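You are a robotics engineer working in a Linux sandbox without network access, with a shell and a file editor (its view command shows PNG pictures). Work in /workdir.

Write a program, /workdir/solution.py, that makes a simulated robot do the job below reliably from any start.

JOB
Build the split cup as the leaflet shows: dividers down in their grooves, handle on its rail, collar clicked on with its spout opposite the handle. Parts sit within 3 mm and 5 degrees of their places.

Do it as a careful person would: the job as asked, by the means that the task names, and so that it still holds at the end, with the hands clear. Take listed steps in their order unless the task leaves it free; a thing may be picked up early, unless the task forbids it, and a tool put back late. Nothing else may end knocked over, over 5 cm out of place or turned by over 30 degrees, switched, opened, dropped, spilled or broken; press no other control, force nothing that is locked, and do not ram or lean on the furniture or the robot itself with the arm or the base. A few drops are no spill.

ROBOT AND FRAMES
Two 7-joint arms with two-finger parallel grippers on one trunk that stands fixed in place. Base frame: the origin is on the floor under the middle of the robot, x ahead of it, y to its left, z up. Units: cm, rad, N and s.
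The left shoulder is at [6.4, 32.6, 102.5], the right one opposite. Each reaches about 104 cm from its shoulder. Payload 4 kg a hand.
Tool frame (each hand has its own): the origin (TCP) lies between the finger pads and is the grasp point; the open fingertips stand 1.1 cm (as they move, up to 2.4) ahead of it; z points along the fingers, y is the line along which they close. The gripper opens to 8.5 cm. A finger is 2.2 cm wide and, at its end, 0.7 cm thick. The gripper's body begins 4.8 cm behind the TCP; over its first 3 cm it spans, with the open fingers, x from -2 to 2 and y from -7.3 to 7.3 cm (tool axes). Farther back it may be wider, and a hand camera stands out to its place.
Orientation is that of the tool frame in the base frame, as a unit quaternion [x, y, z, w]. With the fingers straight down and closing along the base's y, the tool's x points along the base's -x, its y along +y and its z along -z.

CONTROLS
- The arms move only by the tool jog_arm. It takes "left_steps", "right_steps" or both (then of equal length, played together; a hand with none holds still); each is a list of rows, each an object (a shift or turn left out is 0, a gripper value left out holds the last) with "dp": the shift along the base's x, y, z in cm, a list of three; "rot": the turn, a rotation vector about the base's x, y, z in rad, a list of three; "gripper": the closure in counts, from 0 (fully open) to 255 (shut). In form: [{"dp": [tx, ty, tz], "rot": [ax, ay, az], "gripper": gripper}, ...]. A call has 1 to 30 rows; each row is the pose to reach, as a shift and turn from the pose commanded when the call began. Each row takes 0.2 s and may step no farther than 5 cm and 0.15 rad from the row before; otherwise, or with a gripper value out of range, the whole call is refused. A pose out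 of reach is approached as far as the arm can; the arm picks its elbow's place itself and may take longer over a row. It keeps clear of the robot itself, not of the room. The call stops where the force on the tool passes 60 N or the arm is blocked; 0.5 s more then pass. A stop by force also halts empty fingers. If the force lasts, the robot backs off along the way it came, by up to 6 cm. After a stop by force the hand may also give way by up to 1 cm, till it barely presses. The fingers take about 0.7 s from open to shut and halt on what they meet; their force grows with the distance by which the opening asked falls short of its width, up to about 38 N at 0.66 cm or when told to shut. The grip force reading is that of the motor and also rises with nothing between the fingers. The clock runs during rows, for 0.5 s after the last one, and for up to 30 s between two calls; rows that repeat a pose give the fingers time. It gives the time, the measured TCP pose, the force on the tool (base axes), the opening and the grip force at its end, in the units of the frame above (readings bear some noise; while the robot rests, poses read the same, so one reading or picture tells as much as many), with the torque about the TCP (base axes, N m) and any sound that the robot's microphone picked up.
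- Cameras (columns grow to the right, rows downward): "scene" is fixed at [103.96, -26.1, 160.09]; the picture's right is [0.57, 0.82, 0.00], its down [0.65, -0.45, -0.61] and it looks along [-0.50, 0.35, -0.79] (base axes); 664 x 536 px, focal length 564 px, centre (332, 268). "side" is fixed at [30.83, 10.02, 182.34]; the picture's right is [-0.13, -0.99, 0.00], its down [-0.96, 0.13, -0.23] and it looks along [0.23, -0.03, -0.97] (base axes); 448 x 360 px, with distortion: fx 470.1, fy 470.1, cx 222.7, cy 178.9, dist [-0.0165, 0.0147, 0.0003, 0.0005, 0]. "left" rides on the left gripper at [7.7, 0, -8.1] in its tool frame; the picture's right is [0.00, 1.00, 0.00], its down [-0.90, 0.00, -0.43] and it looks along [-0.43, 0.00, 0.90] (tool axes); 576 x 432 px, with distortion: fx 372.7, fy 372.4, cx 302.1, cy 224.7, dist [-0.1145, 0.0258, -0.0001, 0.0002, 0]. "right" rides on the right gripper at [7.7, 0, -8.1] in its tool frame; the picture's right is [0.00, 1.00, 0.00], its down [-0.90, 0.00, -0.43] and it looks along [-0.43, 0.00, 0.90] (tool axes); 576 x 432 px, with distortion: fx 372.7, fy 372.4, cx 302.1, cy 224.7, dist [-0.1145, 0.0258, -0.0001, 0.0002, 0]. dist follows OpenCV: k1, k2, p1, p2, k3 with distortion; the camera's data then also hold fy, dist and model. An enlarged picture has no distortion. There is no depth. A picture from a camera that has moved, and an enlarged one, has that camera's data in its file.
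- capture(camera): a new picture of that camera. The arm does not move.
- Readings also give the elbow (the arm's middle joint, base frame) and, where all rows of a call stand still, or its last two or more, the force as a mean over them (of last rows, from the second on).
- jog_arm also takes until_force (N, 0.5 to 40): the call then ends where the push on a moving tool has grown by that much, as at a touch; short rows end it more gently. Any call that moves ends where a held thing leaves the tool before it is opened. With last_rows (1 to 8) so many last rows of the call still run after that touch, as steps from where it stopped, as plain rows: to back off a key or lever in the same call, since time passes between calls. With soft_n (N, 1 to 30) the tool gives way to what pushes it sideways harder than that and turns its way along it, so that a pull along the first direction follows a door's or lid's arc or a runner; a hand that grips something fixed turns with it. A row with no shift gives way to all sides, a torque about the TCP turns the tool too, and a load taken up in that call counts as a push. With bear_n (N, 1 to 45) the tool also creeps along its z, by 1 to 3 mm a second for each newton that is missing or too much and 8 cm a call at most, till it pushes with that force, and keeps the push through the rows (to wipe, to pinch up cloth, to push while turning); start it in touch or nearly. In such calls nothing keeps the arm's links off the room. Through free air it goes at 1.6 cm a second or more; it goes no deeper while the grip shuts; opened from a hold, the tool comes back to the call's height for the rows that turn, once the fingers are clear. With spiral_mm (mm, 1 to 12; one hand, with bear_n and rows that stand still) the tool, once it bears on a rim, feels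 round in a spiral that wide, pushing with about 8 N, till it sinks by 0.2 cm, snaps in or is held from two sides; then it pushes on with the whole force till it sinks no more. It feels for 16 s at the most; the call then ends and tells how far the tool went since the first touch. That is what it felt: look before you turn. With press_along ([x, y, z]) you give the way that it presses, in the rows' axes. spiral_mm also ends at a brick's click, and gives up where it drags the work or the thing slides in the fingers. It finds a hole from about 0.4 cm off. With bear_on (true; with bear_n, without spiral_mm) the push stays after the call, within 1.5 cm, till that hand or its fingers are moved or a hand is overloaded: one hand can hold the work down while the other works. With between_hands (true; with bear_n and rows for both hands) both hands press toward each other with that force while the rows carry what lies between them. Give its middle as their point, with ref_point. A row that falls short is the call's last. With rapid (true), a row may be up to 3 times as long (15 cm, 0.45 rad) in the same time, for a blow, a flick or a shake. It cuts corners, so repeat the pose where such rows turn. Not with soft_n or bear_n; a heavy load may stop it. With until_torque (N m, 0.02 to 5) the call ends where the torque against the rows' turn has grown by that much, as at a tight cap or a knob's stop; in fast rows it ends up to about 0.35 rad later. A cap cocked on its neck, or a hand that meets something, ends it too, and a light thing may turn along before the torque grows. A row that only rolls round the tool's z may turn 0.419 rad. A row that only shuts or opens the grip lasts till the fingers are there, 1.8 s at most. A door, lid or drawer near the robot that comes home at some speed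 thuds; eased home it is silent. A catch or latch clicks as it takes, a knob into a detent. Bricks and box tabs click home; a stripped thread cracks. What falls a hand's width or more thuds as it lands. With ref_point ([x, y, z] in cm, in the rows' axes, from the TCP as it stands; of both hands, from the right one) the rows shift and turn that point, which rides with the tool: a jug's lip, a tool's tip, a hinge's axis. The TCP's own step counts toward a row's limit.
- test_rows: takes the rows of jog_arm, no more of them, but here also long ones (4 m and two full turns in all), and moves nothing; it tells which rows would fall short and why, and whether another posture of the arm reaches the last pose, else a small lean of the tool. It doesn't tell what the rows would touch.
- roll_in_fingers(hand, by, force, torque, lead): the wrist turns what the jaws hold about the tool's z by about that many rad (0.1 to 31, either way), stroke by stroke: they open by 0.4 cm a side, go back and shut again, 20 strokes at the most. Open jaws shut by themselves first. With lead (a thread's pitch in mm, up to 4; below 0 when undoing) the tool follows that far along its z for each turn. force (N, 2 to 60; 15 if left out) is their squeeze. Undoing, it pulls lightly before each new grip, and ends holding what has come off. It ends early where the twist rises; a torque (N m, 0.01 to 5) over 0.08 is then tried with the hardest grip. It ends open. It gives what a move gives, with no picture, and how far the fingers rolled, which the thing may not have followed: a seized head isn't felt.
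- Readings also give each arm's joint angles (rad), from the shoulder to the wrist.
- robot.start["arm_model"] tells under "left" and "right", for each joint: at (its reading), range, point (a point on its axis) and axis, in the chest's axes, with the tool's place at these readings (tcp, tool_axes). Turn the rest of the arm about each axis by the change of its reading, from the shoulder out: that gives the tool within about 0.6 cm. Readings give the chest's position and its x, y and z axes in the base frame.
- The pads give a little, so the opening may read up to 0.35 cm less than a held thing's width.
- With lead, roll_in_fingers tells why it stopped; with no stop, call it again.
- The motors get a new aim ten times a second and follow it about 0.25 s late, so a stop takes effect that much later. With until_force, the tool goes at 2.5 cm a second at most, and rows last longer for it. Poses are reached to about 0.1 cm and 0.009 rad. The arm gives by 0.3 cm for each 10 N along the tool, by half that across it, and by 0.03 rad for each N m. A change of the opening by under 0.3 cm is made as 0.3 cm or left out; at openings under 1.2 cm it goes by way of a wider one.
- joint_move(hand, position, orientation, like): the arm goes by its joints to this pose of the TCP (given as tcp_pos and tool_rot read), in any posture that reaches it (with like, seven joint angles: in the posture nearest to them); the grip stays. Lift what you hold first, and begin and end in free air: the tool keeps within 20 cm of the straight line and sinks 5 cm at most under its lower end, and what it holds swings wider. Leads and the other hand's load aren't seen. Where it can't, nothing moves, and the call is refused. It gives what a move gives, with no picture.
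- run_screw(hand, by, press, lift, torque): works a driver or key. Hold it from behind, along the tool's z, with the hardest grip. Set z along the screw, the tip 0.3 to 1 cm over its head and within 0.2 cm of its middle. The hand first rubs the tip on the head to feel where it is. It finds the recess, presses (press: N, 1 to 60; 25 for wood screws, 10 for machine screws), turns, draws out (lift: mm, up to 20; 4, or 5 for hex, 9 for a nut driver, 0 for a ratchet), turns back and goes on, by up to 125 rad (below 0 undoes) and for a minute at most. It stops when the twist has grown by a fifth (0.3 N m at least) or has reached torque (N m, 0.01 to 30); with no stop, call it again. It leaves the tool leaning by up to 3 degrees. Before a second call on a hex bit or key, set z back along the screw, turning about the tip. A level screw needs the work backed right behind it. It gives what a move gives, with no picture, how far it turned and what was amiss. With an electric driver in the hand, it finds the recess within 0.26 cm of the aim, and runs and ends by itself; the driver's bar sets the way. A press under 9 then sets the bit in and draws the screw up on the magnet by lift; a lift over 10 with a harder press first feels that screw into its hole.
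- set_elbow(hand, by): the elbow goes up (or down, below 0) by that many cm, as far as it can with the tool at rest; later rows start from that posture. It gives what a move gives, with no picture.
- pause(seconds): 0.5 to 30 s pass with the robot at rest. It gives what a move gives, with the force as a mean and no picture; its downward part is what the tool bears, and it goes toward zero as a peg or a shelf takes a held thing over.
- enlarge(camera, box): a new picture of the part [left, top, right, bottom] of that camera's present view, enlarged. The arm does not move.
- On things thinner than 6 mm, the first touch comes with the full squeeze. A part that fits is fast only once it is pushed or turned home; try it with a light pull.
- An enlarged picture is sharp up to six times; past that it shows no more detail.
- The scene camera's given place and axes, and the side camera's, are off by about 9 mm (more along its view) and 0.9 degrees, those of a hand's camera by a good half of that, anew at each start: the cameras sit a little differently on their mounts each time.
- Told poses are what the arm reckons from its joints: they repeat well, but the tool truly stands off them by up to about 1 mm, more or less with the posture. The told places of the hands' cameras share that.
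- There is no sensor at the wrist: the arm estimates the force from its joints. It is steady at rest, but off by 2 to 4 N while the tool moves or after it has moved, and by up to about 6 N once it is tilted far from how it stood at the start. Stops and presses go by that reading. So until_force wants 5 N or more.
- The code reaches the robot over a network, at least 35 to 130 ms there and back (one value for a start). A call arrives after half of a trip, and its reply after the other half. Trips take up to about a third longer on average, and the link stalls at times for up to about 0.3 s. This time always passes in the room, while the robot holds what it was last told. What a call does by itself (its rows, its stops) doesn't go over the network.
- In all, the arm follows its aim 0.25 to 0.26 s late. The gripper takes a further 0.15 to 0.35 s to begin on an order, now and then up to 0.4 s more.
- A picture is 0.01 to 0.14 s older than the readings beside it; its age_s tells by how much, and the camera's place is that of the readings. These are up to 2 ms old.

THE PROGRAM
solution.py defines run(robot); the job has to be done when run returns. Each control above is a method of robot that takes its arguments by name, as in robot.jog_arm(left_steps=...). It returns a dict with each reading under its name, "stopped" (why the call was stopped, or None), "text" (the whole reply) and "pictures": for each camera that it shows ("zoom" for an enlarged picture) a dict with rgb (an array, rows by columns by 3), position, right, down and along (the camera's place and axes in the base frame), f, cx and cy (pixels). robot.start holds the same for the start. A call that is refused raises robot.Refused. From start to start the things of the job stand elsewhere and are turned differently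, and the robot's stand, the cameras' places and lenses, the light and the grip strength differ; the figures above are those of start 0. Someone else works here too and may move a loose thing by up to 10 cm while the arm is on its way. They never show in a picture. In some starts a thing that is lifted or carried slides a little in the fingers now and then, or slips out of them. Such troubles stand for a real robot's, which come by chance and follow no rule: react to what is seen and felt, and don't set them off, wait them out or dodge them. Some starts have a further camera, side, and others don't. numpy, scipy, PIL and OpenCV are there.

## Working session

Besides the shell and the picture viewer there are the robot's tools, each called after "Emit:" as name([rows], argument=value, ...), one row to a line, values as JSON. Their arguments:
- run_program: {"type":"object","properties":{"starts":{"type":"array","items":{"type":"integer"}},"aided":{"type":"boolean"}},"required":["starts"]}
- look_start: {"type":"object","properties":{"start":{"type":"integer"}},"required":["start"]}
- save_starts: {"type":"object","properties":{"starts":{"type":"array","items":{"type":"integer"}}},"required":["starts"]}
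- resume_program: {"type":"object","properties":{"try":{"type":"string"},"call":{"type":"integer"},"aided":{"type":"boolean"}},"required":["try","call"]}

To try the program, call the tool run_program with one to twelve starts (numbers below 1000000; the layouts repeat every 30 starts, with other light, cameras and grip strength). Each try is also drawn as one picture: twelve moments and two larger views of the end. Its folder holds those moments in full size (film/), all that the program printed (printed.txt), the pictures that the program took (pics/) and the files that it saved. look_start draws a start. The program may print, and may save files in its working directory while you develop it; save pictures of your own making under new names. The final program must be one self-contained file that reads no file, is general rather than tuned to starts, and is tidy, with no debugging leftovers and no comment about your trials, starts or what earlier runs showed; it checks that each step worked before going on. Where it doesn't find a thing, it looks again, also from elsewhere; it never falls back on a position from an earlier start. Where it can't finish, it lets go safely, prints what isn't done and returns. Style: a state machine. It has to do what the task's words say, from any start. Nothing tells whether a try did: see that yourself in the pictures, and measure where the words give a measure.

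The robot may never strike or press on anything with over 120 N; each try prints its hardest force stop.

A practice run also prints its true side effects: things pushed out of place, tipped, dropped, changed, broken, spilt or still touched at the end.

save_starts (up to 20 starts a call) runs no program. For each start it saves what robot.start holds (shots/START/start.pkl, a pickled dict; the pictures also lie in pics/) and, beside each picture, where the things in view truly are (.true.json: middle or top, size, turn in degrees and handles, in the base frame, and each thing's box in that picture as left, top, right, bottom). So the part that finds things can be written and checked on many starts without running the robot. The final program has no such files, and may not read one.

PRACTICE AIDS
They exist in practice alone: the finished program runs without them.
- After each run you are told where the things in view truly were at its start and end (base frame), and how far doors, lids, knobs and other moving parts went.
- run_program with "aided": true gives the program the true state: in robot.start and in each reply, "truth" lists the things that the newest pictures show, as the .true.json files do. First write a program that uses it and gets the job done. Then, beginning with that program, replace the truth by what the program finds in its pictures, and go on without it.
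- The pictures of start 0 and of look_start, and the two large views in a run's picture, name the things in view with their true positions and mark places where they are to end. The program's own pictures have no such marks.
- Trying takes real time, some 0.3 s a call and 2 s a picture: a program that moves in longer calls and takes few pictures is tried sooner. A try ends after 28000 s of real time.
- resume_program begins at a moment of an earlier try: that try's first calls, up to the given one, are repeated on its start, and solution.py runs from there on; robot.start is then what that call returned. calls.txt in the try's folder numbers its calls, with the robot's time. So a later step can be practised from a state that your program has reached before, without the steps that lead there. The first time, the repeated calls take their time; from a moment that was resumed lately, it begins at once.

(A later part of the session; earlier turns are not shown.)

```bash
cd /workdir && cat src/i_job.py
```

```text
# ---------------------------------------------------------------- the job

SURVEY_POSES = ((45, 0, 114, 0), (56, 14, 112, 0), (50, 30, 114, 15))  # x, y outward, z, heading
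CUP_VIEWS = ((30, 25, 34), (70, 5, 28), (115, 15, 25), (170, -25, 22), (220, 0, 23),
             (270, 10, 21), (315, 28, 28))  # heading from the bearing, pitch, distance
PART_VIEWS = ((28, 27), (60, 2), (125, 10), (-35, 15))  # heading from the part's face, pitch
RAIL_HEADING = rad(-115)
ABOVE, HOVER, PINCH_DEPTH, MOST_SLIDE = 3.0, 0.5, 1.2, 2.0
TOUCH = 7.0
PROBES = ((0, 0), (0, 0.13), (0, -0.13), (0.11, 0), (-0.11, 0), (0, 0.25), (0, -0.25))
FINE, NEAR, ROUGH, WIDE = (0.2, 0.1), (0.4, 0.2, 0.1), (0.6, 0.4, 0.2), (1.5, 0.8, 0.4, 0.2, 0.1)
HELD_GUESSES = ((0, 0, FINE), (0, 0, NEAR), (0.6, 0, NEAR), (1.2, 0, NEAR), (0, 0, WIDE),  # sunk, swung
                *((sunk, swung, WIDE) for sunk in (0.5, 1.7, 3) for swung in (0, 18, -18)))
PRESS_STEP, PRESS_DEPTH = 0.2, 3.0
HELD_SPREAD = (0.6, 0.05, 0.6, 0.015, 0.2, 0.015)
SLID = (0.5, 0.5, 0.08, 1e-4, 1e-4, 1e-4)
NUDGED = (0.15, 0.15, 0.08, 1e-4, 1e-4, 0.02)
LOOSE = (0.2, 0.2, 0.2, 0.02, 0.02, 0.02)
TABLE_LEVELS, CUP_LEVELS = (0, 0.45, 0.9, 2.0, 3.3), np.arange(0.4, 11.5, 0.7)  # where a part may rest
PATIENCE = 20  # setbacks and detours


class Goal(NamedTuple):
    """A pose to take a thing to, and how awkward it is to go on from there."""

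    frame: np.ndarray
    twin: np.ndarray = None  # how the thing is turned in its seat; None if this is not its seat
    cost: float = 0.0


class Plan(NamedTuple):
    """Which arm takes a thing by which grasp, and where to."""

    arm: Arm
    grasp: Grasp
    goal: Goal
    cost: float


def cheapest(plans):
    return min((plan for plan in plans if plan and plan.cost < math.inf),
               key=lambda plan: plan.cost, default=None)


class Job:
    """The state machine: each state is a method that returns the next one."""

    def __init__(self, robot):
        self.link = Link(robot)
        self.bench = Bench(self.link)
        self.cup = self.bench.cup
        self.overview = []
        self.calibrated = []
        self.thing = self.plan = None
        self.views = []
        self.surveys = 0
        self.patience = PATIENCE

    def run(self):
        state = self.unfold
        while state and self.patience > 0:
            note("STATE", state.__name__, self.thing and self.thing.name, "t", self.link.readings["t"])
            try:
                state = state()
            except (Setback, ValueError, IndexError) as setback:
                note("" if isinstance(setback, Setback) else "CRASH " + _tb.format_exc())
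                print(f"setback in {state.__name__}: {setback}")
                state, self.patience = self.recover, self.patience - 1
        if state:
            self.give_up()

    def holders(self):
        return [arm for arm in self.bench.arms if arm.load]

    def free_arms(self):
        return [arm for arm in self.bench.arms if not arm.load]

    @staticmethod
    def nearest(thing, arms):
        return min(arms, key=lambda arm: math.dist(thing.centre, arm.shoulder))

    # ---- getting to know the bench

    def unfold(self):
        for arm in self.bench.arms:
            arm.unfold()
        return self.survey

    def survey(self):
        """Takes wide pictures from high up and finds the leaflet, the cup and the parts."""
        bench, views = self.bench, []
        aside = np.array([2, -3, 1]) * (self.surveys % 3)
        self.surveys += 1
        for arm in self.free_arms():
            bench.make_way(arm)
            arm.grip(OPEN)
            for *place, heading in SURVEY_POSES:
                place = (place + aside) * (1, arm.side, 1)
                bench.travel(arm, tool_down(place, rad(heading) * arm.side, rad(13)))
                views.append(bench.view(arm))
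        bench.leaflet = bench.leaflet or find_leaflet(
            [(a, b) for a, b in itertools.pairwise(views) if a.mount is b.mount])
        if bench.leaflet is None:
            raise Setback("the leaflet was not found")
        bench.set_cup(self.find_cup(views))
        if not self.calibrated:
            bench.table = self.cup.frame[2, 3]
        self.overview = views if len(views) > len(SURVEY_POSES) else []
        self.map_bench()
        return self.inspect if self.nearest(self.cup, self.free_arms()) in self.calibrated else self.calibrate

    def find_cup(self, views):
        """Roughly where the cup stands, told by its rim or by the collar that covers it."""
        bench, collar, last_seen = self.bench, self.bench.collar, self.cup.frame
        tables = np.array([bench.table] if self.calibrated else TABLE_HEIGHTS)
        grid = Grid((35, -50), (self.leaflet_foot(tables.mean()), 50), 0.2)
        score, rim = find_rim(views, grid, tables + CUP_HEIGHT)
        note("rim", score, rim)
        if score > 0.2:
            return pose(rim - UP * CUP_HEIGHT, (0, 0, 0) if last_seen is None else rotvec(last_seen))
        if self.thing not in bench.parts:
            raise Setback("the cup was not found")
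        grid = Grid(self.cup.centre - 12, self.cup.centre + 12, 0.5)
        score, frame = search(collar.shape, collar.tint, [shift(z=bench.table) @ collar.seat], views, grid)[0]
        note("collar on cup", score, desc(frame), off(collar, frame))
        return frame @ inverse(collar.seat) if self.thing is collar and score > 0.58 else last_seen

    def leaflet_foot(self, z):
        normal, offset = self.bench.leaflet
        return -(offset + normal[2] * z) / normal[0]

    def map_bench(self, known=()):
        """Finds the table's edge, the boards and, roughly, the loose parts in the overview."""
        bench, views = self.bench, self.overview
        if not views:
            return
        foot = self.leaflet_foot(bench.table)
        bench.edge = find_table_edge(views, Grid((foot - 35, -25), (foot - 12, 35), 0.4), bench.table)
        grid = bench.grid = Grid((bench.edge, -60), (foot, 60), 0.5)
        masks = [tint_mask(view, "wood").astype(np.float32) for view in views]
        wood = grid.blend(views, masks, bench.table + BOARD_THICKNESS, doubt=0.1) > 0.35
        bench.wood = fill_boards(wood)
        for tint in dict.fromkeys(part.tint for part in bench.parts):
            self.find_loose([part for part in bench.parts
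                             if part.tint == tint and not part.seated and part not in known])
        if self.thing not in bench.parts:
            bench.slots = [pose(part.frame[:3, 3], UP * heading_of(part.frame[:3, 0]))
                           for part in bench.dividers if part.frame is not None]
        note("table", bench.table, "edge", bench.edge, "foot", foot)

    def find_loose(self, alike):
        """Finds parts that look alike in the overview; the one nearest to the robot comes first."""
        bench, grid, frames = self.bench, self.bench.grid, []
        likely = np.where(bench.wood, 1, 0.88) * (grid.distance(self.cup.frame[:3, 3]) > 5)
        for part in alike:
            if part.missed is not None:
                likely[grid.distance(part.missed) < 5] *= 0.8
        for part in alike:
            lies = part.lies if self.thing in alike else part.lies[:2]
            rests = [part.resting(way, bench.table + 0.6) for way in lies]
            score, frame = search(part.shape, part.tint, rests, self.overview, grid, likely)[0]
            likely *= grid.distance(apply(frame, part.middle)) > 5
            frames += [frame] * (score > 0.37)
            note("coarse", part.name, round(score, 2), desc(frame), off(part, frame))
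        for part, frame in itertools.zip_longest(alike, sorted(frames, key=lambda found: found[0, 3])):
            part.frame = frame

    def calibrate(self):
        """Goes round the empty cup with a hand's camera, to measure it and how that camera sits."""
        bench, cup, views = self.bench, self.cup, []
        arm = self.nearest(cup, [arm for arm in bench.arms if arm not in self.calibrated])
        bench.make_way(arm)
        for standpoint in CUP_VIEWS:
            views.append(self.look_at_cup(arm, *standpoint, margin=1.5))
            bench.block(views, [])
            centre_on_rim(views[-1], cup.frame)
            frame, _ = fit(bench.cup_model(RIM), views, cup.frame, UNTURNED, ROUGH, mount=arm.mount)
            agreement = fit(bench.cup_model(RIM), views[-1:], frame, SLID, FINE)[1]
            note("view", round(agreement, 2), desc(frame), mdesc(arm.mount.error))
            if agreement < 0.5:
                arm.mount.error = np.eye(4)
                raise Setback("the cup is not where it was")
            bench.set_cup(frame)
        self.measure_cup(views, arm.mount)
        bench.table = cup.frame[2, 3]
        self.calibrated.append(arm)
        self.map_bench()
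        return self.choose

    def inspect(self):
        """Measures the cup anew from close by, and sees whether the part in work is in or on it."""
        bench, cup, part = self.bench, self.cup, self.thing
        arm = self.nearest(cup, self.free_arms())
        bench.make_way(arm)
        views = self.views = [self.look_at_cup(arm, *standpoint, margin=4) for standpoint in CUP_VIEWS[:3]]
        missing = part in bench.parts and not self.holders()
        if missing:
            part.seated, part.frame = False, None
            self.measure_loose(part, cup.centre)
        bench.block(views, bench.bodies(but=(cup,)))
        frame, agreement = best_fit([fit(model, views, cup.frame, UNTURNED, ROUGH)
                                     for model in (bench.cup_model(RIM)[:1], bench.cup_model(RIM))])
        note("inspect", round(agreement, 2), desc(frame))
        if agreement < 0.45:
            raise Setback("the cup is not where it was")
        bench.set_cup(frame)
        self.measure_cup(views)
        on_cup = missing and (self.settle(part, views) or part.frame is not None)
        self.map_bench(known=[part] * on_cup)
        return self.choose

    def look_at_cup(self, arm, turn, pitch, distance, margin):
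        heading = arm.bearing(self.cup.centre) + arm.side * rad(turn)
        return self.bench.look(arm, self.cup, heading, rad(pitch), distance, margin)

    def measure_cup(self, views, mount=None):
        """Finds how the cup is turned, and then its exact pose."""
        bench, cup, groups = self.bench, self.cup, (RIM, RIBS)
        bench.block(views, [(cup.shape, cup.frame)])
        turned = best_turn(bench.cup_model(RIBS, RAIL), cup.frame, views)
        turned, _ = best_fit([bench.fit_cup(views, turned @ spin(z=turn), groups, UPRIGHT, (0.15,))
                              for turn in (0, 0.05, -0.05)])
        frame, agreement = bench.fit_cup(views, turned, groups, UPRIGHT, (0.15, 0.1), mount=mount)
        note("mount", views[0].mount is bench.arms[0].mount and "left" or "right", mdesc(views[0].mount.error), round(agreement, 2), desc(frame), off(cup, frame))

    def settle(self, part, views):
        """Tells from the pictures whether the part sits in its place."""
        clicked = part is self.bench.collar and self.link.snapped
        part.seated = self.bench.shows_seated(views, part) or clicked
        self.bench.set_cup(self.cup.frame)
        return part.seated

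    # ---- deciding what comes next

    def choose(self):
        bench, cup, self.overview = self.bench, self.cup, []
        if self.holders():
            return self.carry
        empty = not any(part.frame is not None and bench.is_over_cup(part.centre) for part in bench.parts)
        if cup.seat is None or (empty and any(np.greater(apart(cup.frame, cup.seat), (3, rad(20))))):
            self.thing = cup
            return self.plan_cup
        if len(self.calibrated) < 2:
            return self.calibrate
        self.thing = next((part for part in bench.parts if not part.seated), bench.collar)
        if not self.thing.seated:
            return self.locate
        return self.finish if self.link.snapped else self.press

    def plan_cup(self):
        """Picks a bare spot that both arms reach well, with the rail toward the robot."""
        bench = self.bench
        spots, room = bench.level_spots(6.5, but=(self.cup,))
        if len(spots) == 0:
            raise Setback("there is no free spot for the cup")
        reach = np.max([np.linalg.norm(spots - arm.shoulder, axis=1) for arm in bench.arms], 0)
        self.cup.seat = pose(spots[np.argmin(reach + 2 * np.maximum(0, 12 - room))], (0, 0, RAIL_HEADING))
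        self.plan = self.best_plan(self.cup, self.calibrated, [Goal(self.cup.seat)], rise=1.5)
        if self.plan is None:
            raise Setback("the cup is out of reach")
        self.views = []
        return self.pick

    def locate(self):
        """Measures the part from close by and plans how to take it."""
        bench, part = self.bench, self.thing
        if part.frame is None:
            raise Setback(f"the {part.name} was not found")
        arm = self.nearest(part, bench.arms)
        bench.make_way(arm)
        bearing, self.views = arm.bearing(part.centre), []
        face = wrap(2 * (heading_of(part.frame[:3, 1]) - bearing)) / 2
        for turn, pitch in PART_VIEWS:
            heading = bearing + np.clip(face, -0.4, 0.4) + arm.side * rad(turn)
            self.views = self.views[-1:] + [bench.look(arm, part, heading, rad(pitch), 26, margin=3)]
            if len(self.views) == 2 and self.measure_loose(part, part.centre):
                break
        else:
            part.missed = part.centre
            raise Setback(f"the {part.name} is not where it was")
        restage = self.plan_hand_over if part.pinches else self.plan_standing
        self.plan = self.plan_seating(part, bench.arms) or restage(part) or self.plan_laying(part)
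        if self.plan is None:
            raise Setback(f"the {part.name} cannot be taken as it lies")
        return self.pick

    def guess_poses(self, part, centre):
        """The likeliest poses of the part near this point in the latest close views."""
        bench, views, guesses = self.bench, self.views, []
        levels, reach = (CUP_LEVELS, 4.5) if bench.is_over_cup(centre) else (TABLE_LEVELS, 3)
        rests = [part.resting(way, bench.table + z) for way in part.lies for z in levels]
        for _, frame in search(part.shape, part.tint, rests, views, Grid(centre - reach, centre + reach, 0.2)):
            if len(guesses) < 10 and all(part.turn_between(frame, guess) > rad(20) for guess in guesses):
                guesses.append(frame)
        if part is not bench.collar:
            return guesses
        tilts = [np.eye(4)] + [pose(UP * 0.4, rad(10) * toward(rad(way))) for way in range(0, 360, 60)]
        ring, _ = best_fit([fit([Edges(part.shape, (RING,))], views, guesses[0] @ tilt, TILTED,
                                (1.0, 0.7, 0.4, 0.2)) for tilt in tilts])
        return [best_turn([Edges(part.shape, groups)], ring, views, 2.5) for groups in ((SPOUT,), None)] + [ring]

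    def measure_loose(self, part, centre):
< truncated lines 303-380 >
...part and hold its tab out to the other hand, close by."""
        bench, (x, y, _) = self.bench, part.centre
        if not self.best_plan(part, bench.arms, [Goal(part.frame)], 0, grasps=part.pinches):
            return None
        spots = [np.array([max(x, bench.edge + 8), y, bench.table + 1]), *self.free_spots(part)]
        places = [spot + UP * height for spot in spots for height in (5, 8, 11, 15)]
        for place in sorted(places, key=lambda place: math.dist(place, part.centre) + place[2]):
            plans = []
            for taker in bench.arms:
                frames = [pose(place, UP * rad(turn) * taker.side) @ spin(y=rad(45)) @ spin(z=rad(face))
                          @ shift(z=-3) for turn in (65, 90, 115) for face in (90, -90, 0, 180)]
                goals = [goal._replace(cost=goal.cost + 2 * apart(goal.frame, part.frame)[1])
                         for goal in self.stages(part, [taker], frames)]
                plans.append(self.best_plan(part, [bench.other(taker)], goals, ABOVE, grasps=part.pinches))
            if cheapest(plans):
                return cheapest(plans)
        return None

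    def plan_laying(self, part):
        """A plan to take the hemmed-in part by its ends and lay it down on a free spot."""
        goals = [Goal(shift(x, y) @ part.resting(spin(z=rad(turn)) @ spin(x=rad(tilt)), z), cost=rank)
                 for rank, (x, y, z) in enumerate(self.free_spots(part))
                 for turn in range(0, 360, 45) for tilt in (90, -90)]
        return self.best_plan(part, self.bench.arms, goals, ABOVE, grasps=part.end_pinches)

    # ---- moving a thing

    def pick(self):
        """Takes the thing, from where it rests or out of the other hand."""
        bench, thing, arm, grasp = self.bench, self.thing, self.plan.arm, self.plan.grasp
        note("plan", arm.name, round(self.plan.cost, 2), "grasp", mdesc(grasp.frame), "goal", desc(self.plan.goal.frame))
        other, pinch = bench.other(arm), grasp not in thing.grasps
        grasp.cost += 1.5  # should this grasp fail, another one is preferred
        if not other.load:
            bench.make_way(arm)
        arm.grip(grasp.opening)
        bench.travel(arm, thing.frame @ grasp.frame @ shift(z=-BACK_OFF))
        self.confirm(arm, thing)
        take = thing.frame @ grasp.frame
        arm.move(take @ shift(z=-BACK_OFF))
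        if arm.feel(take, TOUCH) and not pinch:
            arm.back_off()
            raise Setback(f"the fingers met something on their way to the {thing.name}")
        if pinch:
            met = arm.feel(take @ shift(z=PINCH_DEPTH), TOUCH - 1, pace=0.15)
            note("pinch", met, mdesc(inverse(take) @ arm.frame), arm.gap, arm.reading("wrist_force"))
        arm.grip(grasp.width - 1.3 if pinch else SHUT)
        note("gripped", arm.gap, arm.reading("gripper_force"), arm.reading("wrist_force"), mdesc(inverse(take) @ arm.frame))
        if not max(0.5 * grasp.width, grasp.width - 1) < arm.gap < grasp.width + 0.6:
            arm.grip(grasp.opening)
            arm.back_off()
            raise Setback(f"the fingers did not close on the {thing.name}")
        arm.load, arm.grasp, arm.taken_from = thing, grasp, thing.frame
        arm.least_gap = max(arm.gap / 3, pinch * (grasp.width - 1))
        arm.in_hand = inverse(grasp.held @ inverse(take) @ arm.frame if pinch else grasp.held)
        if other.load:
            other.release()
        else:
            arm.move(shift(z=bench.lift_height(thing, thing.frame)) @ arm.aim, pace=0.7)
        note("lifted", arm.gap, arm.reading("wrist_force"))
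        return self.carry

    def confirm(self, arm, thing):
        """Measures the thing once more, with the camera of the hand that is about to take it."""
        bench, is_cup = self.bench, thing is self.cup
        view = bench.view(arm, surround(apply(thing.frame, thing.outline), 1.0))
        model = bench.cup_model(RIM, RIBS) if is_cup else thing.model
        for earlier in self.views:
            earlier.looseness = 3.0
        frame, _ = fit(model, self.views + [view], thing.frame, NUDGED if is_cup else LOOSE, (0.4, 0.2, 0.1))
        agreement = agreement_at(model, [view], frame)
        note("before grasp", round(agreement, 2), mdesc(inverse(thing.frame) @ frame), off(thing, frame))
        if agreement < 0.4:
            raise Setback(f"the {thing.name} has been moved")
        thing.frame = frame

    def carry(self):
        if self.plan.goal.twin is not None:
            return self.align
        return self.hand_over if self.plan.grasp in self.thing.pinches else self.set_down

    def set_down(self):
        self.put(self.plan.arm, self.plan.goal.frame)
        self.patience -= 1
        return self.choose

    def put(self, arm, frame):
        """Sets what the hand holds down at this pose."""
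        bench, thing, target = self.bench, arm.load, frame @ inverse(arm.in_hand)
        bench.make_way(arm)
        bench.travel(arm, bench.holding_over(arm, frame))
        met = arm.feel(shift(z=-0.4) @ target, TOUCH - 1, pace=0.25)
        note("set down", met, mdesc(inverse(frame) @ thing.frame), arm.gap)
        arm.release()
        thing.frame = frame

    def hand_over(self):
        """Holds the part out to the other hand and plans how that one takes it to its seat."""
        bench, part, giver = self.bench, self.thing, self.plan.arm
        bench.travel(giver, self.plan.goal.frame @ inverse(giver.in_hand))
        self.views = [bench.view(giver, surround(apply(part.frame, part.outline), 1.5))]
        self.measure_held(giver, self.views)
        self.plan = self.plan_seating(part, [bench.other(giver)])
        if self.plan is None:
            raise Setback(f"the {part.name} cannot be handed over")
        return self.pick

    def sight_cup(self, arm, part):
        """Measures the cup anew with both cameras; returns their pictures of it and the part."""
        bench, cup = self.bench, self.cup
        points = np.vstack([apply(cup.frame, cup.shape.points[cup.shape.groups == OUTER_RIM]),
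                            apply(part.frame, part.outline)])
        views = [bench.view(a, surround(points, 0.8)) for a in (arm, bench.other(arm))]
        views[1].looseness = 3.0
        before, groups = shift(z=bench.table - cup.frame[2, 3]) @ cup.frame, (RIM, RIBS, RAIL)
        slid, _ = fit(bench.cup_model(RIM), views, before, SLID, (0.9, 0.5))
        guess, _ = best_fit([bench.fit_cup(views, guess, groups, NUDGED, (0.25, 0.15)) for guess in (before, slid)])
        frame, agreement = bench.fit_cup(views, guess, groups, NUDGED, (0.15, 0.1), register=True)
        note("cup", round(agreement, 2), mdesc(inverse(before) @ frame), off(cup, frame))
        if agreement < 0.3:
            bench.set_cup(before)
            raise Setback("the cup has been moved")
        return views

    def over_seat(self, height):
        """The pose of the part in work this far above its seat."""
        return self.cup.frame @ shift(z=height) @ self.thing.seat @ self.plan.goal.twin

    def align(self):
        """Holds the part just over its seat while the other hand's camera watches from the side."""
        bench, part, arm = self.bench, self.thing, self.plan.arm
        bench.make_way(arm)
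        bench.travel(arm, self.over_seat(part.entry + ABOVE) @ inverse(arm.in_hand))
        self.watch(bench.other(arm), part)
        self.measure_held(arm, self.sight_cup(arm, part))
        aside = pose(self.cup.frame[:3, 0] * part.standoff)
        arm.move(aside @ self.over_seat(part.entry + ABOVE) @ inverse(arm.in_hand))
        if arm.feel(aside @ self.over_seat(part.entry + HOVER) @ inverse(arm.in_hand), TOUCH):
            raise Setback(f"the {part.name} met something above its seat")
        for _ in range(4):
            self.measure_held(arm, self.sight_cup(arm, part))
            hover = self.over_seat(part.entry + HOVER)
            distance, angle = apart(hover, part.frame)
            arm.move(hover @ inverse(arm.in_hand), pace=0.5)
            if distance < 0.2 and angle < 0.03:
                return self.insert
        raise Setback(f"the {part.name} does not come to rest over its seat")

    def measure_held(self, arm, views):
        """Measures the part in the fingers, where it may have slid."""
        part, pivot, fits = arm.load, inverse(arm.in_hand), []
        for sunk, swung, spans in HELD_GUESSES:
            guess = shift(z=-sunk) @ arm.frame @ spin(y=rad(swung)) @ arm.in_hand
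            fits.append(fit(part.model, views, guess, HELD_SPREAD, spans, pivot))
            if len(fits) > 2 and best_fit(fits)[1] > 0.8:
                break
        frame, agreement = best_fit(fits)
        note("held", round(agreement, 2), "moved", mdesc(inverse(part.frame) @ frame), "to seat", self.plan.goal.twin is not None and mdesc(inverse(self.over_seat(0)) @ frame), off(part, frame), [round(f[1], 2) for f in fits])
        if agreement < 0.55:
            raise Setback(f"the {part.name} is not seen in the fingers")
        part.frame, arm.in_hand = frame, inverse(arm.frame) @ frame
        if apart(inverse(arm.in_hand), arm.grasp.held)[0] > MOST_SLIDE and part not in self.bench.dividers:
            raise Setback(f"the {part.name} has slid too far in the fingers")

    def watch(self, arm, part):
        bench, cup = self.bench, self.cup
        entry = cup.frame @ shift(z=part.entry) @ part.seat
        points = apply(entry, part.outline[part.outline[:, 2] < 3])
        across = min((heading_of(k * cup.frame[:3, 1]) for k in (1, -1)), key=abs)
        heading = (across + arm.bearing(cup.centre)) / 2
        arm.grip(OPEN)
        bench.face(arm, points, heading, rad(32), 27, but=(cup, *bench.parts))

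    def insert(self):
        """Feels the part into its place, trying a little to the side where it lands on an edge."""
        part, arm = self.thing, self.plan.arm

        def tool_at(height, aside):
            return pose(self.cup.frame[:3, :2] @ aside) @ self.over_seat(height) @ inverse(arm.in_hand)

        def short_of(height, aside, force, pace):
            met = arm.feel(tool_at(height, aside), force, pace)
            note("lower", round(height, 2), aside, met, mdesc(inverse(self.over_seat(0)) @ part.frame), arm.reading("wrist_force"), arm.reading("wrist_torque"))
            return part.frame[2, 3] - self.over_seat(height)[2, 3]

        self.link.snapped = False
        for probe in PROBES:
            arm.move(tool_at(part.entry + HOVER, probe), pace=0.5)
            if short_of(max(part.entry - 1.3, part.drop - 0.1), probe, TOUCH, 0.15) < 0.4:
                break
        else:
            raise Setback(f"the {part.name} did not enter")
        if not part.drop and all(short_of(-0.3, probe, force, 0.4) > slack for force, slack in ((10, 0.5), (15, 1.6))):
            raise Setback(f"the {part.name} did not go down")
        arm.release()
        part.seated = part is self.bench.collar
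        return self.check

    def check(self):
        """Makes sure that the part sits in its place, and takes the watching arm away."""
        part, arm = self.thing, self.plan.arm
        if not self.settle(part, self.sight_cup(arm, part)):
            raise Setback(f"the {part.name} is not seen in its place")
        self.bench.make_way(arm)
        return self.choose

    def plan_press(self):
        """A pose in the collar's frame for each hand, at opposite points of its wall."""
        bench, collar, plans = self.bench, self.bench.collar, []
        for angle in (45, 60, 90, 120, 135, 225, 240, 270, 300, 315):
            leftward, choices = collar.frame[1, :3] @ toward(rad(angle)), []
            if leftward < 0:
                continue
            for arm, side in zip(bench.arms, (0, 180)):
                choices.append(min(
                    ((touch, cost + self.effort(
                        arm, collar, [shift(z=z) @ collar.frame @ touch for z in (0, ABOVE)], SHUT))
                     for touch, cost in collar_presses(rad(angle + side))), key=lambda choice: choice[1]))
            touches, costs = zip(*choices)
            plans.append((touches, sum(costs) + 10 * (1 - leftward)))
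        touches, cost = min(plans, key=lambda plan: plan[1])
        note("press plan", [round(p[1], 1) for p in plans], [mdesc(t) for t in touches])
        if cost == math.inf:
            raise Setback("the collar cannot be reached to press it home")
        return touches

    def press(self):
        """Presses the collar with both hands, at opposite sides, until it clicks."""
        bench, collar = self.bench, self.bench.collar
        touches = self.plan_press()
        bench.withdraw()
        for arm, touch in zip(bench.arms, touches):
            arm.grip(SHUT)
            bench.travel(arm, shift(z=ABOVE) @ collar.frame @ touch)
        self.sight_cup(self.plan.arm, collar)
        for arm, touch in zip(bench.arms, touches):
            arm.move(shift(z=HOVER) @ collar.frame @ touch, pace=1.0)
        for _ in range(round(PRESS_DEPTH / PRESS_STEP)):
            stopped = bench.lift_both(-PRESS_STEP)
            note("   press", [(mdesc(inverse(collar.frame @ t) @ a.frame), a.gap, a.reading("wrist_force")) for a, t in zip(bench.arms, touches)])
            if stopped or self.link.snapped:
                break
        for _ in range(3):
            bench.lift_both(min(4, (collar.frame @ touches[0])[2, 3] + ABOVE - bench.arms[0].aim[2, 3]))
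        if not self.link.snapped:
            raise Setback("the collar did not click")
        return self.check

    # ---- ends

    def let_go(self):
        """Lowers what a hand holds until it rests, and opens."""
        for arm in self.holders():
            arm.feel(shift(z=self.bench.table - arm.aim[2, 3]) @ arm.aim, TOUCH, pace=0.25)
            arm.release()

    def recover(self):
        """Takes the hands out of the work, to look at everything again.

        A divider held by its tab stays in the hand; anything else is put back and taken anew.
        """
        self.bench.withdraw()
        if any(arm.load not in self.bench.dividers or arm.grasp not in arm.load.grasps for arm in self.holders()):
            self.put_back()
            self.bench.withdraw()
        return self.survey

    def finish(self):
        self.bench.withdraw()
        print("the split cup is built")

    def put_back(self):
        for arm in self.holders():
            self.put(arm, arm.taken_from)

    def give_up(self):
        """Puts down what is in hand, takes the arms away and tells what is left to do."""
        for step in (self.bench.withdraw, self.put_back, self.let_go, self.bench.withdraw):
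            with contextlib.suppress(Setback, ValueError, IndexError):
                step()
        undone = [f"{part.name} not in place" for part in self.bench.parts if not part.seated]
        undone += ["collar not clicked on"] * (not self.link.snapped)
        print("not done:", ", ".join(undone) or "the arms are not parked")


def run(robot):
    Job(robot).run()
```

```bash
cd /workdir && sed -n 300,382p src/i_job.py; cat src/h_bench.py
```

```text
        return [best_turn([Edges(part.shape, groups)], ring, views, 2.5) for groups in ((SPOUT,), None)] + [ring]

    def measure_loose(self, part, centre):
        """Fits the part, near this point, to the latest close views. Returns whether they show it."""
        taken, fits = [other.centre for other in self.bench.parts if other.seated], [(None, 0)]
        for guess in self.guess_poses(part, centre):
            for wide in ((), (1.0,)):
                frame, agreement = fit(part.model, self.views, guess, FREE, wide + (0.6, 0.4, 0.2, 0.1))
                if all(math.dist(apply(frame, part.middle), place) > 0.7 for place in taken):
                    fits.append((frame, agreement))
            if best_fit(fits)[1] > 0.8:
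                break
        frame, agreement = best_fit(fits)
        note("loose", part.name, [round(f[1], 2) for f in fits[1:]], agreement and desc(frame), agreement and off(part, frame))
        if agreement < 0.72:
            return False
        part.frame = max((frame @ twin for twin in part.twins), key=lambda twin: twin[2, 2])
        return True

    def effort(self, arm, thing, frames, opening):
        """How awkward these tool poses are; infinite if one is out of reach or not clear."""
        strain = max(arm.strain(frame) for frame in frames)
        if strain > 1:
            return math.inf
        room = self.bench.clearance(arm, frames, opening, but=(thing,))
        return 4 * strain ** 2 + max(0, 0.6 - room) if room > 0.05 else math.inf

    def best_plan(self, thing, arms, goals, rise, source=None, grasps=None):
        """The easiest way to take the thing from the source to one of the goals, or None."""
        bench, best = self.bench, None
        source = thing.frame if source is None else source
        lift = shift(z=bench.lift_height(thing, source))
        for arm, grasp in itertools.product(arms, thing.grasps if grasps is None else grasps):
            take = source @ grasp.frame
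            if take[2, 2] > -0.3 or arm.strain(take) > 1:
                continue
            ends = [(goal, [shift(z=z) @ goal.frame @ grasp.held for z in (0, rise)]) for goal in goals]
            ends = [(goal, poses) for goal, poses in ends
                    if poses[0][2, 2] < -0.3 and max(map(arm.strain, poses)) <= 1]
            approach = [take, take @ shift(z=-BACK_OFF)]
            if not ends or (bench.other(arm).load and bench.separation(arm, approach, grasp.opening)[0] < 0.3):
                continue
            cost = grasp.cost + self.effort(arm, thing, [*approach, lift @ take], grasp.opening)
            if cost < (best.cost if best else math.inf):
                best = cheapest([best] + [
                    Plan(arm, grasp, goal, cost + goal.cost + self.effort(arm, thing, poses, grasp.width))
                    for goal, poses in ends])
        return best

    def plan_seating(self, part, arms, source=None):
        seats = [Goal(self.cup.frame @ shift(z=part.drop) @ part.seat @ twin, twin) for twin in part.twins]
        return self.best_plan(part, arms, seats, part.entry + ABOVE, source)

    def stages(self, part, arms, frames):
        """As goals, those of the poses from which one of these arms can take the part to its seat."""
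        plans = [self.plan_seating(part, arms, frame) for frame in frames]
        return [Goal(frame, cost=plan.cost) for frame, plan in zip(frames, plans) if plan]

    def free_spots(self, part):
        """A few level spots near the part, in reach and with room round them, the best first."""
        bench = self.bench
        spots, room = bench.level_spots(np.ptp(part.box[:, 0]) / 2 + 2, but=(part,), on_wood=True)
        reach = np.max([np.linalg.norm(spots - arm.shoulder, axis=1) for arm in bench.arms], 0)
        worth = reach + np.linalg.norm(spots - part.centre, axis=1) + 3 * np.maximum(0, 11 - room)
        return spots[np.argsort(worth)][:60:12]

    def plan_standing(self, part):
        """A plan to stand the part on a free spot from which it can be taken to its seat."""
        arms, lying = self.bench.arms, part.frame
        for x, y, z in self.free_spots(part):
            goals = self.stages(part, arms, [shift(x, y) @ part.resting(spin(z=rad(turn)), z)
                                             for turn in range(0, 360, 30)])
            plans = [self.best_plan(part, arms, goals, ABOVE, lying @ twin) for twin in part.twins]
            for twin, plan in zip(part.twins, plans):
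                if plan and plan is cheapest(plans):
                    part.frame = lying @ twin
                    return plan
        return None

    def plan_hand_over(self, part):
        """A plan to lift the fallen part and hold its tab out to the other hand, close by."""
        bench, (x, y, _) = self.bench, part.centre
        if not self.best_plan(part, bench.arms, [Goal(part.frame)], 0, grasps=part.pinches):
# ---------------------------------------------------------------- the bench: what stands where

BOARD_THICKNESS, LEAFLET_HEIGHT = 0.9, 29.0
SLOT_TOP, SLOT_HALF, LIFT = 3.3, (2.7, 1.4), 5.2
TABLE_HEIGHTS = range(68, 85)
SEATED_SPREAD = (0.1, 0.1, 0.1, 1e-4, 1e-4, 0.02)
SIGHT = np.array([-math.sin(rad(21)), 0.0, math.cos(rad(21))])


class Bench:
    """The table and all on it, and moves and viewpoints that keep clear of them."""

    def __init__(self, link):
        self.link = link
        self.arms = [Arm(link, "left"), Arm(link, "right")]
        self.cup, self.handle, self.collar = make_cup(), make_handle(), make_collar()
        self.dividers = [make_divider(colour, side) for colour in GROOVES for side in (1, -1)]
        self.parts = self.dividers + [self.handle, self.collar]
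        self.table = max(TABLE_HEIGHTS)
        self.edge = self.leaflet = self.grid = self.wood = None
        self.slots = []  # the poses of the blocks in which the dividers stand at first

    def other(self, arm):
        return self.arms[arm is self.arms[0]]

    def bodies(self, but=()):
        things = [t for t in [self.cup] + self.parts if t.frame is not None and t not in but]
        return [(thing.shape, thing.frame) for thing in things]

    def is_over_cup(self, point):
        return math.dist(point[:2], self.cup.frame[:2, 3]) < CUP_OUTER + 1

    def set_cup(self, frame):
        self.cup.frame = frame
        for part in self.parts:
            if part.seated:
                part.frame = frame @ part.seat

    def cup_model(self, *groups):
        """These groups of the cup's edges, each for itself, and the parts that sit on it."""
        return ([Edges(self.cup.shape, (group,)) for group in groups]
                + [Edges(part.shape, None, part.seat) for part in self.parts if part.seated])

    def fit_cup(self, views, guess, groups, spread, spans, **options):
        """Fits the cup, with the parts that sit on it, and keeps the result as its pose."""
        self.set_cup(guess)
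        self.block(views, self.bodies())
        frame, agreement = fit(self.cup_model(*groups), views, guess, spread, spans, **options)
        self.set_cup(frame)
        self.block(views, self.bodies())
        return frame, agreement

    def shows_seated(self, views, part):
        """Whether the pictures show the part in its place on the cup."""
        seat = self.cup.frame @ part.seat
        frame, agreement = fit(part.model, views, seat, SEATED_SPREAD, (0.3, 0.15, 0.1))
        telling = [Edges(part.shape, (SPOUT,))] if part is self.collar else part.model
        agreement = min(agreement, agreement_at(telling, views, frame))
        note("check", part.name, round(agreement, 2), mdesc(inverse(seat) @ frame), off(part, frame))
        aside, above = np.split((inverse(seat) @ frame)[:3, 3], [2])
        return (agreement > 0.5 and np.linalg.norm(aside) < 0.25 and abs(above[0]) < 0.3
                and apart(seat, frame)[1] < rad(4))

    def floor(self, points):
        """The height of the table, or of a board or slot block on it, under each point."""
        if self.wood is None:
            return self.table + BOARD_THICKNESS
        cells = np.round((points[:, :2] - self.grid.low) / self.grid.cell).astype(int)
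        cells = np.clip(cells, 0, self.grid.size - 1)
        heights = BOARD_THICKNESS * self.wood[cells[:, 0], cells[:, 1]]
        for slot in self.slots:
            heights[(np.abs(apply(inverse(slot), points)[:, :2]) < SLOT_HALF).all(1)] = SLOT_TOP
        return self.table + heights

    def room(self, points, but=()):
        """How far each point is from the leaflet, what lies behind it, and all things."""
        room = np.full(len(points), np.inf)
        if self.leaflet:
            normal, offset = self.leaflet
            room = np.maximum(points @ normal + offset, points[:, 2] - self.table - LEAFLET_HEIGHT)
        for shape, frame in self.bodies(but):
            local = apply(inverse(frame), points)
            near = np.linalg.norm(local, axis=1) < 24
            if near.any():
                room[near] = np.minimum(room[near], shape.distance(local[near]))
        return room

    def clearances(self, arm, frames, gap=None, but=()):
        """The least room that the hand and its load have at these poses: to things, and under them."""
        spheres = arm.hand_at(frames, gap)
        points, radii = spheres[:, :3], spheres[:, 3]
        return ((self.room(points, (arm.load, *but)) - radii).min(),
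                (points[:, 2] - self.floor(points) - radii).min())

    def clearance(self, arm, frames, gap=None, but=()):
        return min(self.clearances(arm, frames, gap, but))

    def separation(self, arm, frames, gap=None):
        """The least room between the arms at these poses: at either hand, and from limb to limb."""
        other = self.other(arm)
        hand = arm.hand_at(frames, gap)
        limbs = np.concatenate([arm.limb_spheres(*arm.limbs(frame)) for frame in frames])
        their_hand = other.hand_at([other.frame])
        their_limbs = other.limb_spheres(other.reading("elbow"), other.limbs(other.frame)[1])
        return (min(room_between(hand, their_hand), room_between(hand, their_limbs),
                    room_between(limbs, their_hand)), room_between(limbs, their_limbs))

    def raised(self, arm, frame, height):
        """The pose, lifted to at least this height over the table and kept within reach."""
        return arm.within_reach(shift(z=max(0, self.table + height - frame[2, 3])) @ frame)

    def low_routes(self, arm, target):
        """Routes that keep a load low, and away from the table's edge, for most of the way."""
        def risk(route):
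            points = np.array([frame[:3, 3] for frame in route])
            x, _, z = ((points[1:] + points[:-1]) / 2).T
            weights = 1 + np.maximum(0, z - lower[2, 3]) / 3 + np.maximum(0, self.edge + 12 - x) / 4
            return np.linalg.norm(np.diff(points, axis=0), axis=1) @ weights

        lower, upper = sorted((arm.aim, target), key=lambda frame: frame[2, 3])
        routes, way = [[lower, upper]], lower[:3, 3] - upper[:3, 3]
        for lane, turn, distance, over in itertools.product(
                (0, 4.2, -4.2), (0, 25, -25, 50, -50), (8, 11, 14), (0, 3)):
            beside = toward(heading_of(way) + rad(turn)) * min(distance, np.linalg.norm(way[:2]))
            top, foot = pose(beside + UP * over) @ upper, pose(beside + UP * way[2]) @ upper
            along = [lower, shift(x=lane) @ lower, pose(foot[:3, 3], rotvec(lower))]
            routes += [[*along, *turned, top, shift(z=over) @ upper, upper] for turned in ([foot], [])]
        brink = min(self.edge + 3, lower[0, 3], upper[0, 3])
        routes = [route for route in routes if all(frame[0, 3] >= brink for frame in route)]
        return [route[1:] if upper is target else route[-2::-1] for route in sorted(routes, key=risk)]

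    def routes(self, arm, target):
        """Lists of waypoints that may lead to the target, the best first."""
        ends = (arm.aim, target)
        yield from self.low_routes(arm, target) if arm.load else [[target]]
        for height in (16, 20, 26, 32)[not arm.load:]:
            high = [self.raised(arm, frame, height) for frame in ends]
            yield [*high, target]
            upright = [arm.within_reach(tool_down(frame[:3, 3], heading_of(-frame[:3, 0]))) for frame in high]
            yield [high[0], *upright, high[1], target]
        for drawn in (0.8, 0.6):
            between = (arm.aim[:3, 3] + target[:3, 3]) / 2
            between = arm.shoulder + (between - arm.shoulder) * drawn
            between[2] = self.table + 30
            turns = [tool_down(between, heading_of(-frame[:3, 0])) for frame in ends]
            yield [self.raised(arm, arm.aim, 26), *turns, self.raised(arm, target, 26), target]

    def find_way(self, arm, target):
        """The legs of the first route that is clear and in reach, or None."""
        def margins(frames):
            return np.array([*self.clearances(arm, frames), self.separation(arm, frames)[0]])

        needed = np.minimum(margins([arm.frame]) - 0.2,
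                            np.clip(margins([target]) - 0.2, (-0.2, -0.2, 0.5), (2, 2.5, 3)))
        for route in self.routes(arm, target):
            route = [b for a, b in itertools.pairwise([arm.aim, *route]) if max(apart(a, b)) > 0.01]
            legs = arm.legs(route, pace=2.0 if arm.load else 4.0)
            if all((margins(leg) > needed).all() for leg in arm.legs(route, pace=1.5)) and arm.can_follow(legs):
                if arm.load: note("route", [(f[:3, 3] - (self.edge, 0, self.table)).round(1).tolist() for f in [arm.aim] + route])
                return legs
        return None

    def travel(self, arm, target):
        arm.raise_elbow()
        legs = self.find_way(arm, target)
        if legs is None and not arm.load and self.is_parked(self.other(arm)):
            note("untangle", arm.name, arm.reading("joint angles"))
            self.lift_clear(arm, 32)
            if self.clearance(arm, [arm.frame]) > 10:
                arm.unfold()
                legs = self.find_way(arm, target)
        if legs is None:
            raise NoWay(f"no clear way for the {arm.name} arm to {target[:3, 3].round()}")
        for leg in legs:
            arm.go(leg)

    def lift_clear(self, arm, height):
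        """Takes the hand straight up out of the work, to this height over the table."""
        if arm.aim[2, 3] < self.table + height:
            arm.follow(straight(arm.aim, self.raised(arm, arm.aim, height), 1.5))

    def lift_both(self, height):
        """Moves both hands up, or down, together. Returns whether they were stopped."""
        targets = [shift(z=height) @ arm.aim for arm in self.arms]
        left, right = (arm.rows([target]) for arm, target in zip(self.arms, targets))
        stopped = self.link.call("jog_arm", **left, **right, until_force=30)["stopped"]
        for arm, target in zip(self.arms, targets):
            arm.aim = arm.frame if stopped else target
        return bool(stopped)

    def lift_height(self, thing, frame):
        """How far the thing has to rise from this pose to come free of a slot or the cup."""
        if thing is self.cup:
            return 1.5
        local = apply(inverse(self.cup.frame) @ frame, thing.outline)
        on_cup = np.hypot(local[:, 0], local[:, 1]).min() < RAIL_X
        return max(LIFT, on_cup * (CUP_HEIGHT + 1 - local[:, 2].min()))

    def holding_over(self, arm, frame):
        """The tool pose at which the load hangs just free over this pose."""
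        return shift(z=self.lift_height(arm.load, frame)) @ frame @ inverse(arm.in_hand)

    def parking(self, arm):
        """Where the arm waits: out at its side, or with a load over the place it came from."""
        if arm.load:
            return self.holding_over(arm, arm.taken_from)
        return tool_down((36, 46 * arm.side, 108), rad(70) * arm.side)

    def is_parked(self, arm):
        return apart(arm.aim, self.parking(arm))[0] < 1

    def park(self, arm):
        if not self.is_parked(arm):
            self.lift_clear(arm, self.holding_over(arm, arm.load.frame)[2, 3] - self.table if arm.load else 17)
            self.travel(arm, self.parking(arm))

    def make_way(self, arm):
        """Parks the other arm; if this one bars its way out, this one goes first."""
        other = self.other(arm)
        if not self.is_parked(other) and self.find_way(other, self.parking(other)) is None:
            with contextlib.suppress(Setback):
                self.park(arm)
        self.park(other)

    def withdraw(self):
        """Parks both arms, the one that is deeper in the work last."""
        deeper = min(self.arms, key=lambda arm: self.clearance(arm, [arm.frame]))
        self.make_way(deeper)
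        self.park(deeper)

    def viewpoints(self, arm, points, heading, pitch, distance, but):
        """Clear tool poses, the nearest to the wish first, from which the camera sees the points."""
        other, middle = self.other(arm), points.mean(0)
        bodies = self.bodies(but) + [(hand_shape(other.gap), other.frame)]
        wishes = itertools.product(range(-180, 180, 15), range(-40, 41, 10), (0, 4, 8, 14, -4))
        for turn, tip, farther in sorted(
                wishes, key=lambda w: (w[0] / 35) ** 2 + (w[1] / 18) ** 2 + (w[2] / 7) ** 2):
            frame = tool_down((0, 0, 0), heading + rad(turn), np.clip(pitch + rad(tip), -0.7, 0.9))
            eye = middle - frame[:3, :3] @ SIGHT * (distance + farther)
            frame[:3, 3] = eye - frame[:3, :3] @ arm.tool_to_camera[:3, 3]
            if (arm.strain(frame) < 0.8 and self.clearance(arm, [frame]) > 2.5
                    and min(self.separation(arm, [frame])) > 3.5 and in_sight(eye, points, bodies).mean() > 0.7):
                yield frame

    def face(self, arm, points, heading, pitch, distance, but):
        """Takes the camera to a view of the points; the things in `but` may hide some of them."""
        for frame in itertools.islice(self.viewpoints(arm, points, heading, pitch, distance, but), 0, 25, 6):
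            with contextlib.suppress(NoWay):
                return self.travel(arm, frame)
        raise Setback(f"the {arm.name} camera has no view of {points.mean(0).round()}")

    def view(self, arm, points=None):
        """A picture from where the arm is, of these points or of all in its sight."""
        hands = [(hand_shape(a.gap), a.frame) for a in (arm, self.other(arm))]
        return View(arm.picture(points), arm.mount, hands + self.bodies())

    def block(self, views, bodies):
        """Tells the views which bodies, besides the hands, may hide things."""
        for view in views:
            view.blockers = view.blockers[:2] + bodies

    def look(self, arm, thing, heading, pitch, distance, margin=1.5):
        """Takes the camera to a view of the thing and returns its picture."""
        points = apply(thing.frame, thing.outline)
        built = [self.cup] + [part for part in self.parts if part.seated]
        self.face(arm, points, heading, pitch, distance, but=[thing] + built * self.is_over_cup(thing.centre))
        return self.view(arm, surround(points, margin))

    def level_spots(self, radius, but=(), on_wood=False):
        """Points with this much level top round them, and how far each is from other things."""
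        spots = []
        for area, z in ((~self.wood, 0), (self.wood, BOARD_THICKNESS))[:1 + on_wood]:
            inner = ndimage.distance_transform_edt(np.pad(area, 1))[1:-1, 1:-1] * self.grid.cell
            keep = (inner > radius)[::2, ::2]
            spots.append(np.c_[self.grid.x[::2, ::2][keep], self.grid.y[::2, ::2][keep],
                               np.full(keep.sum(), self.table + z)])
        spots = np.vstack(spots)
        slots = [np.linalg.norm(spots - slot[:3, 3], axis=1) - SLOT_HALF[0] for slot in self.slots]
        return spots, np.min([self.room(spots + UP * 2, but), *slots], 0)


def room_between(a, b):
    """The least gap between two sets of spheres."""
    return (cdist(a[:, :3], b[:, :3]) - a[:, 3:] - b[:, 3]).min()


def surround(points, margin):
    return np.concatenate([points + margin * step for step in np.r_[np.eye(3), -np.eye(3)]])
```

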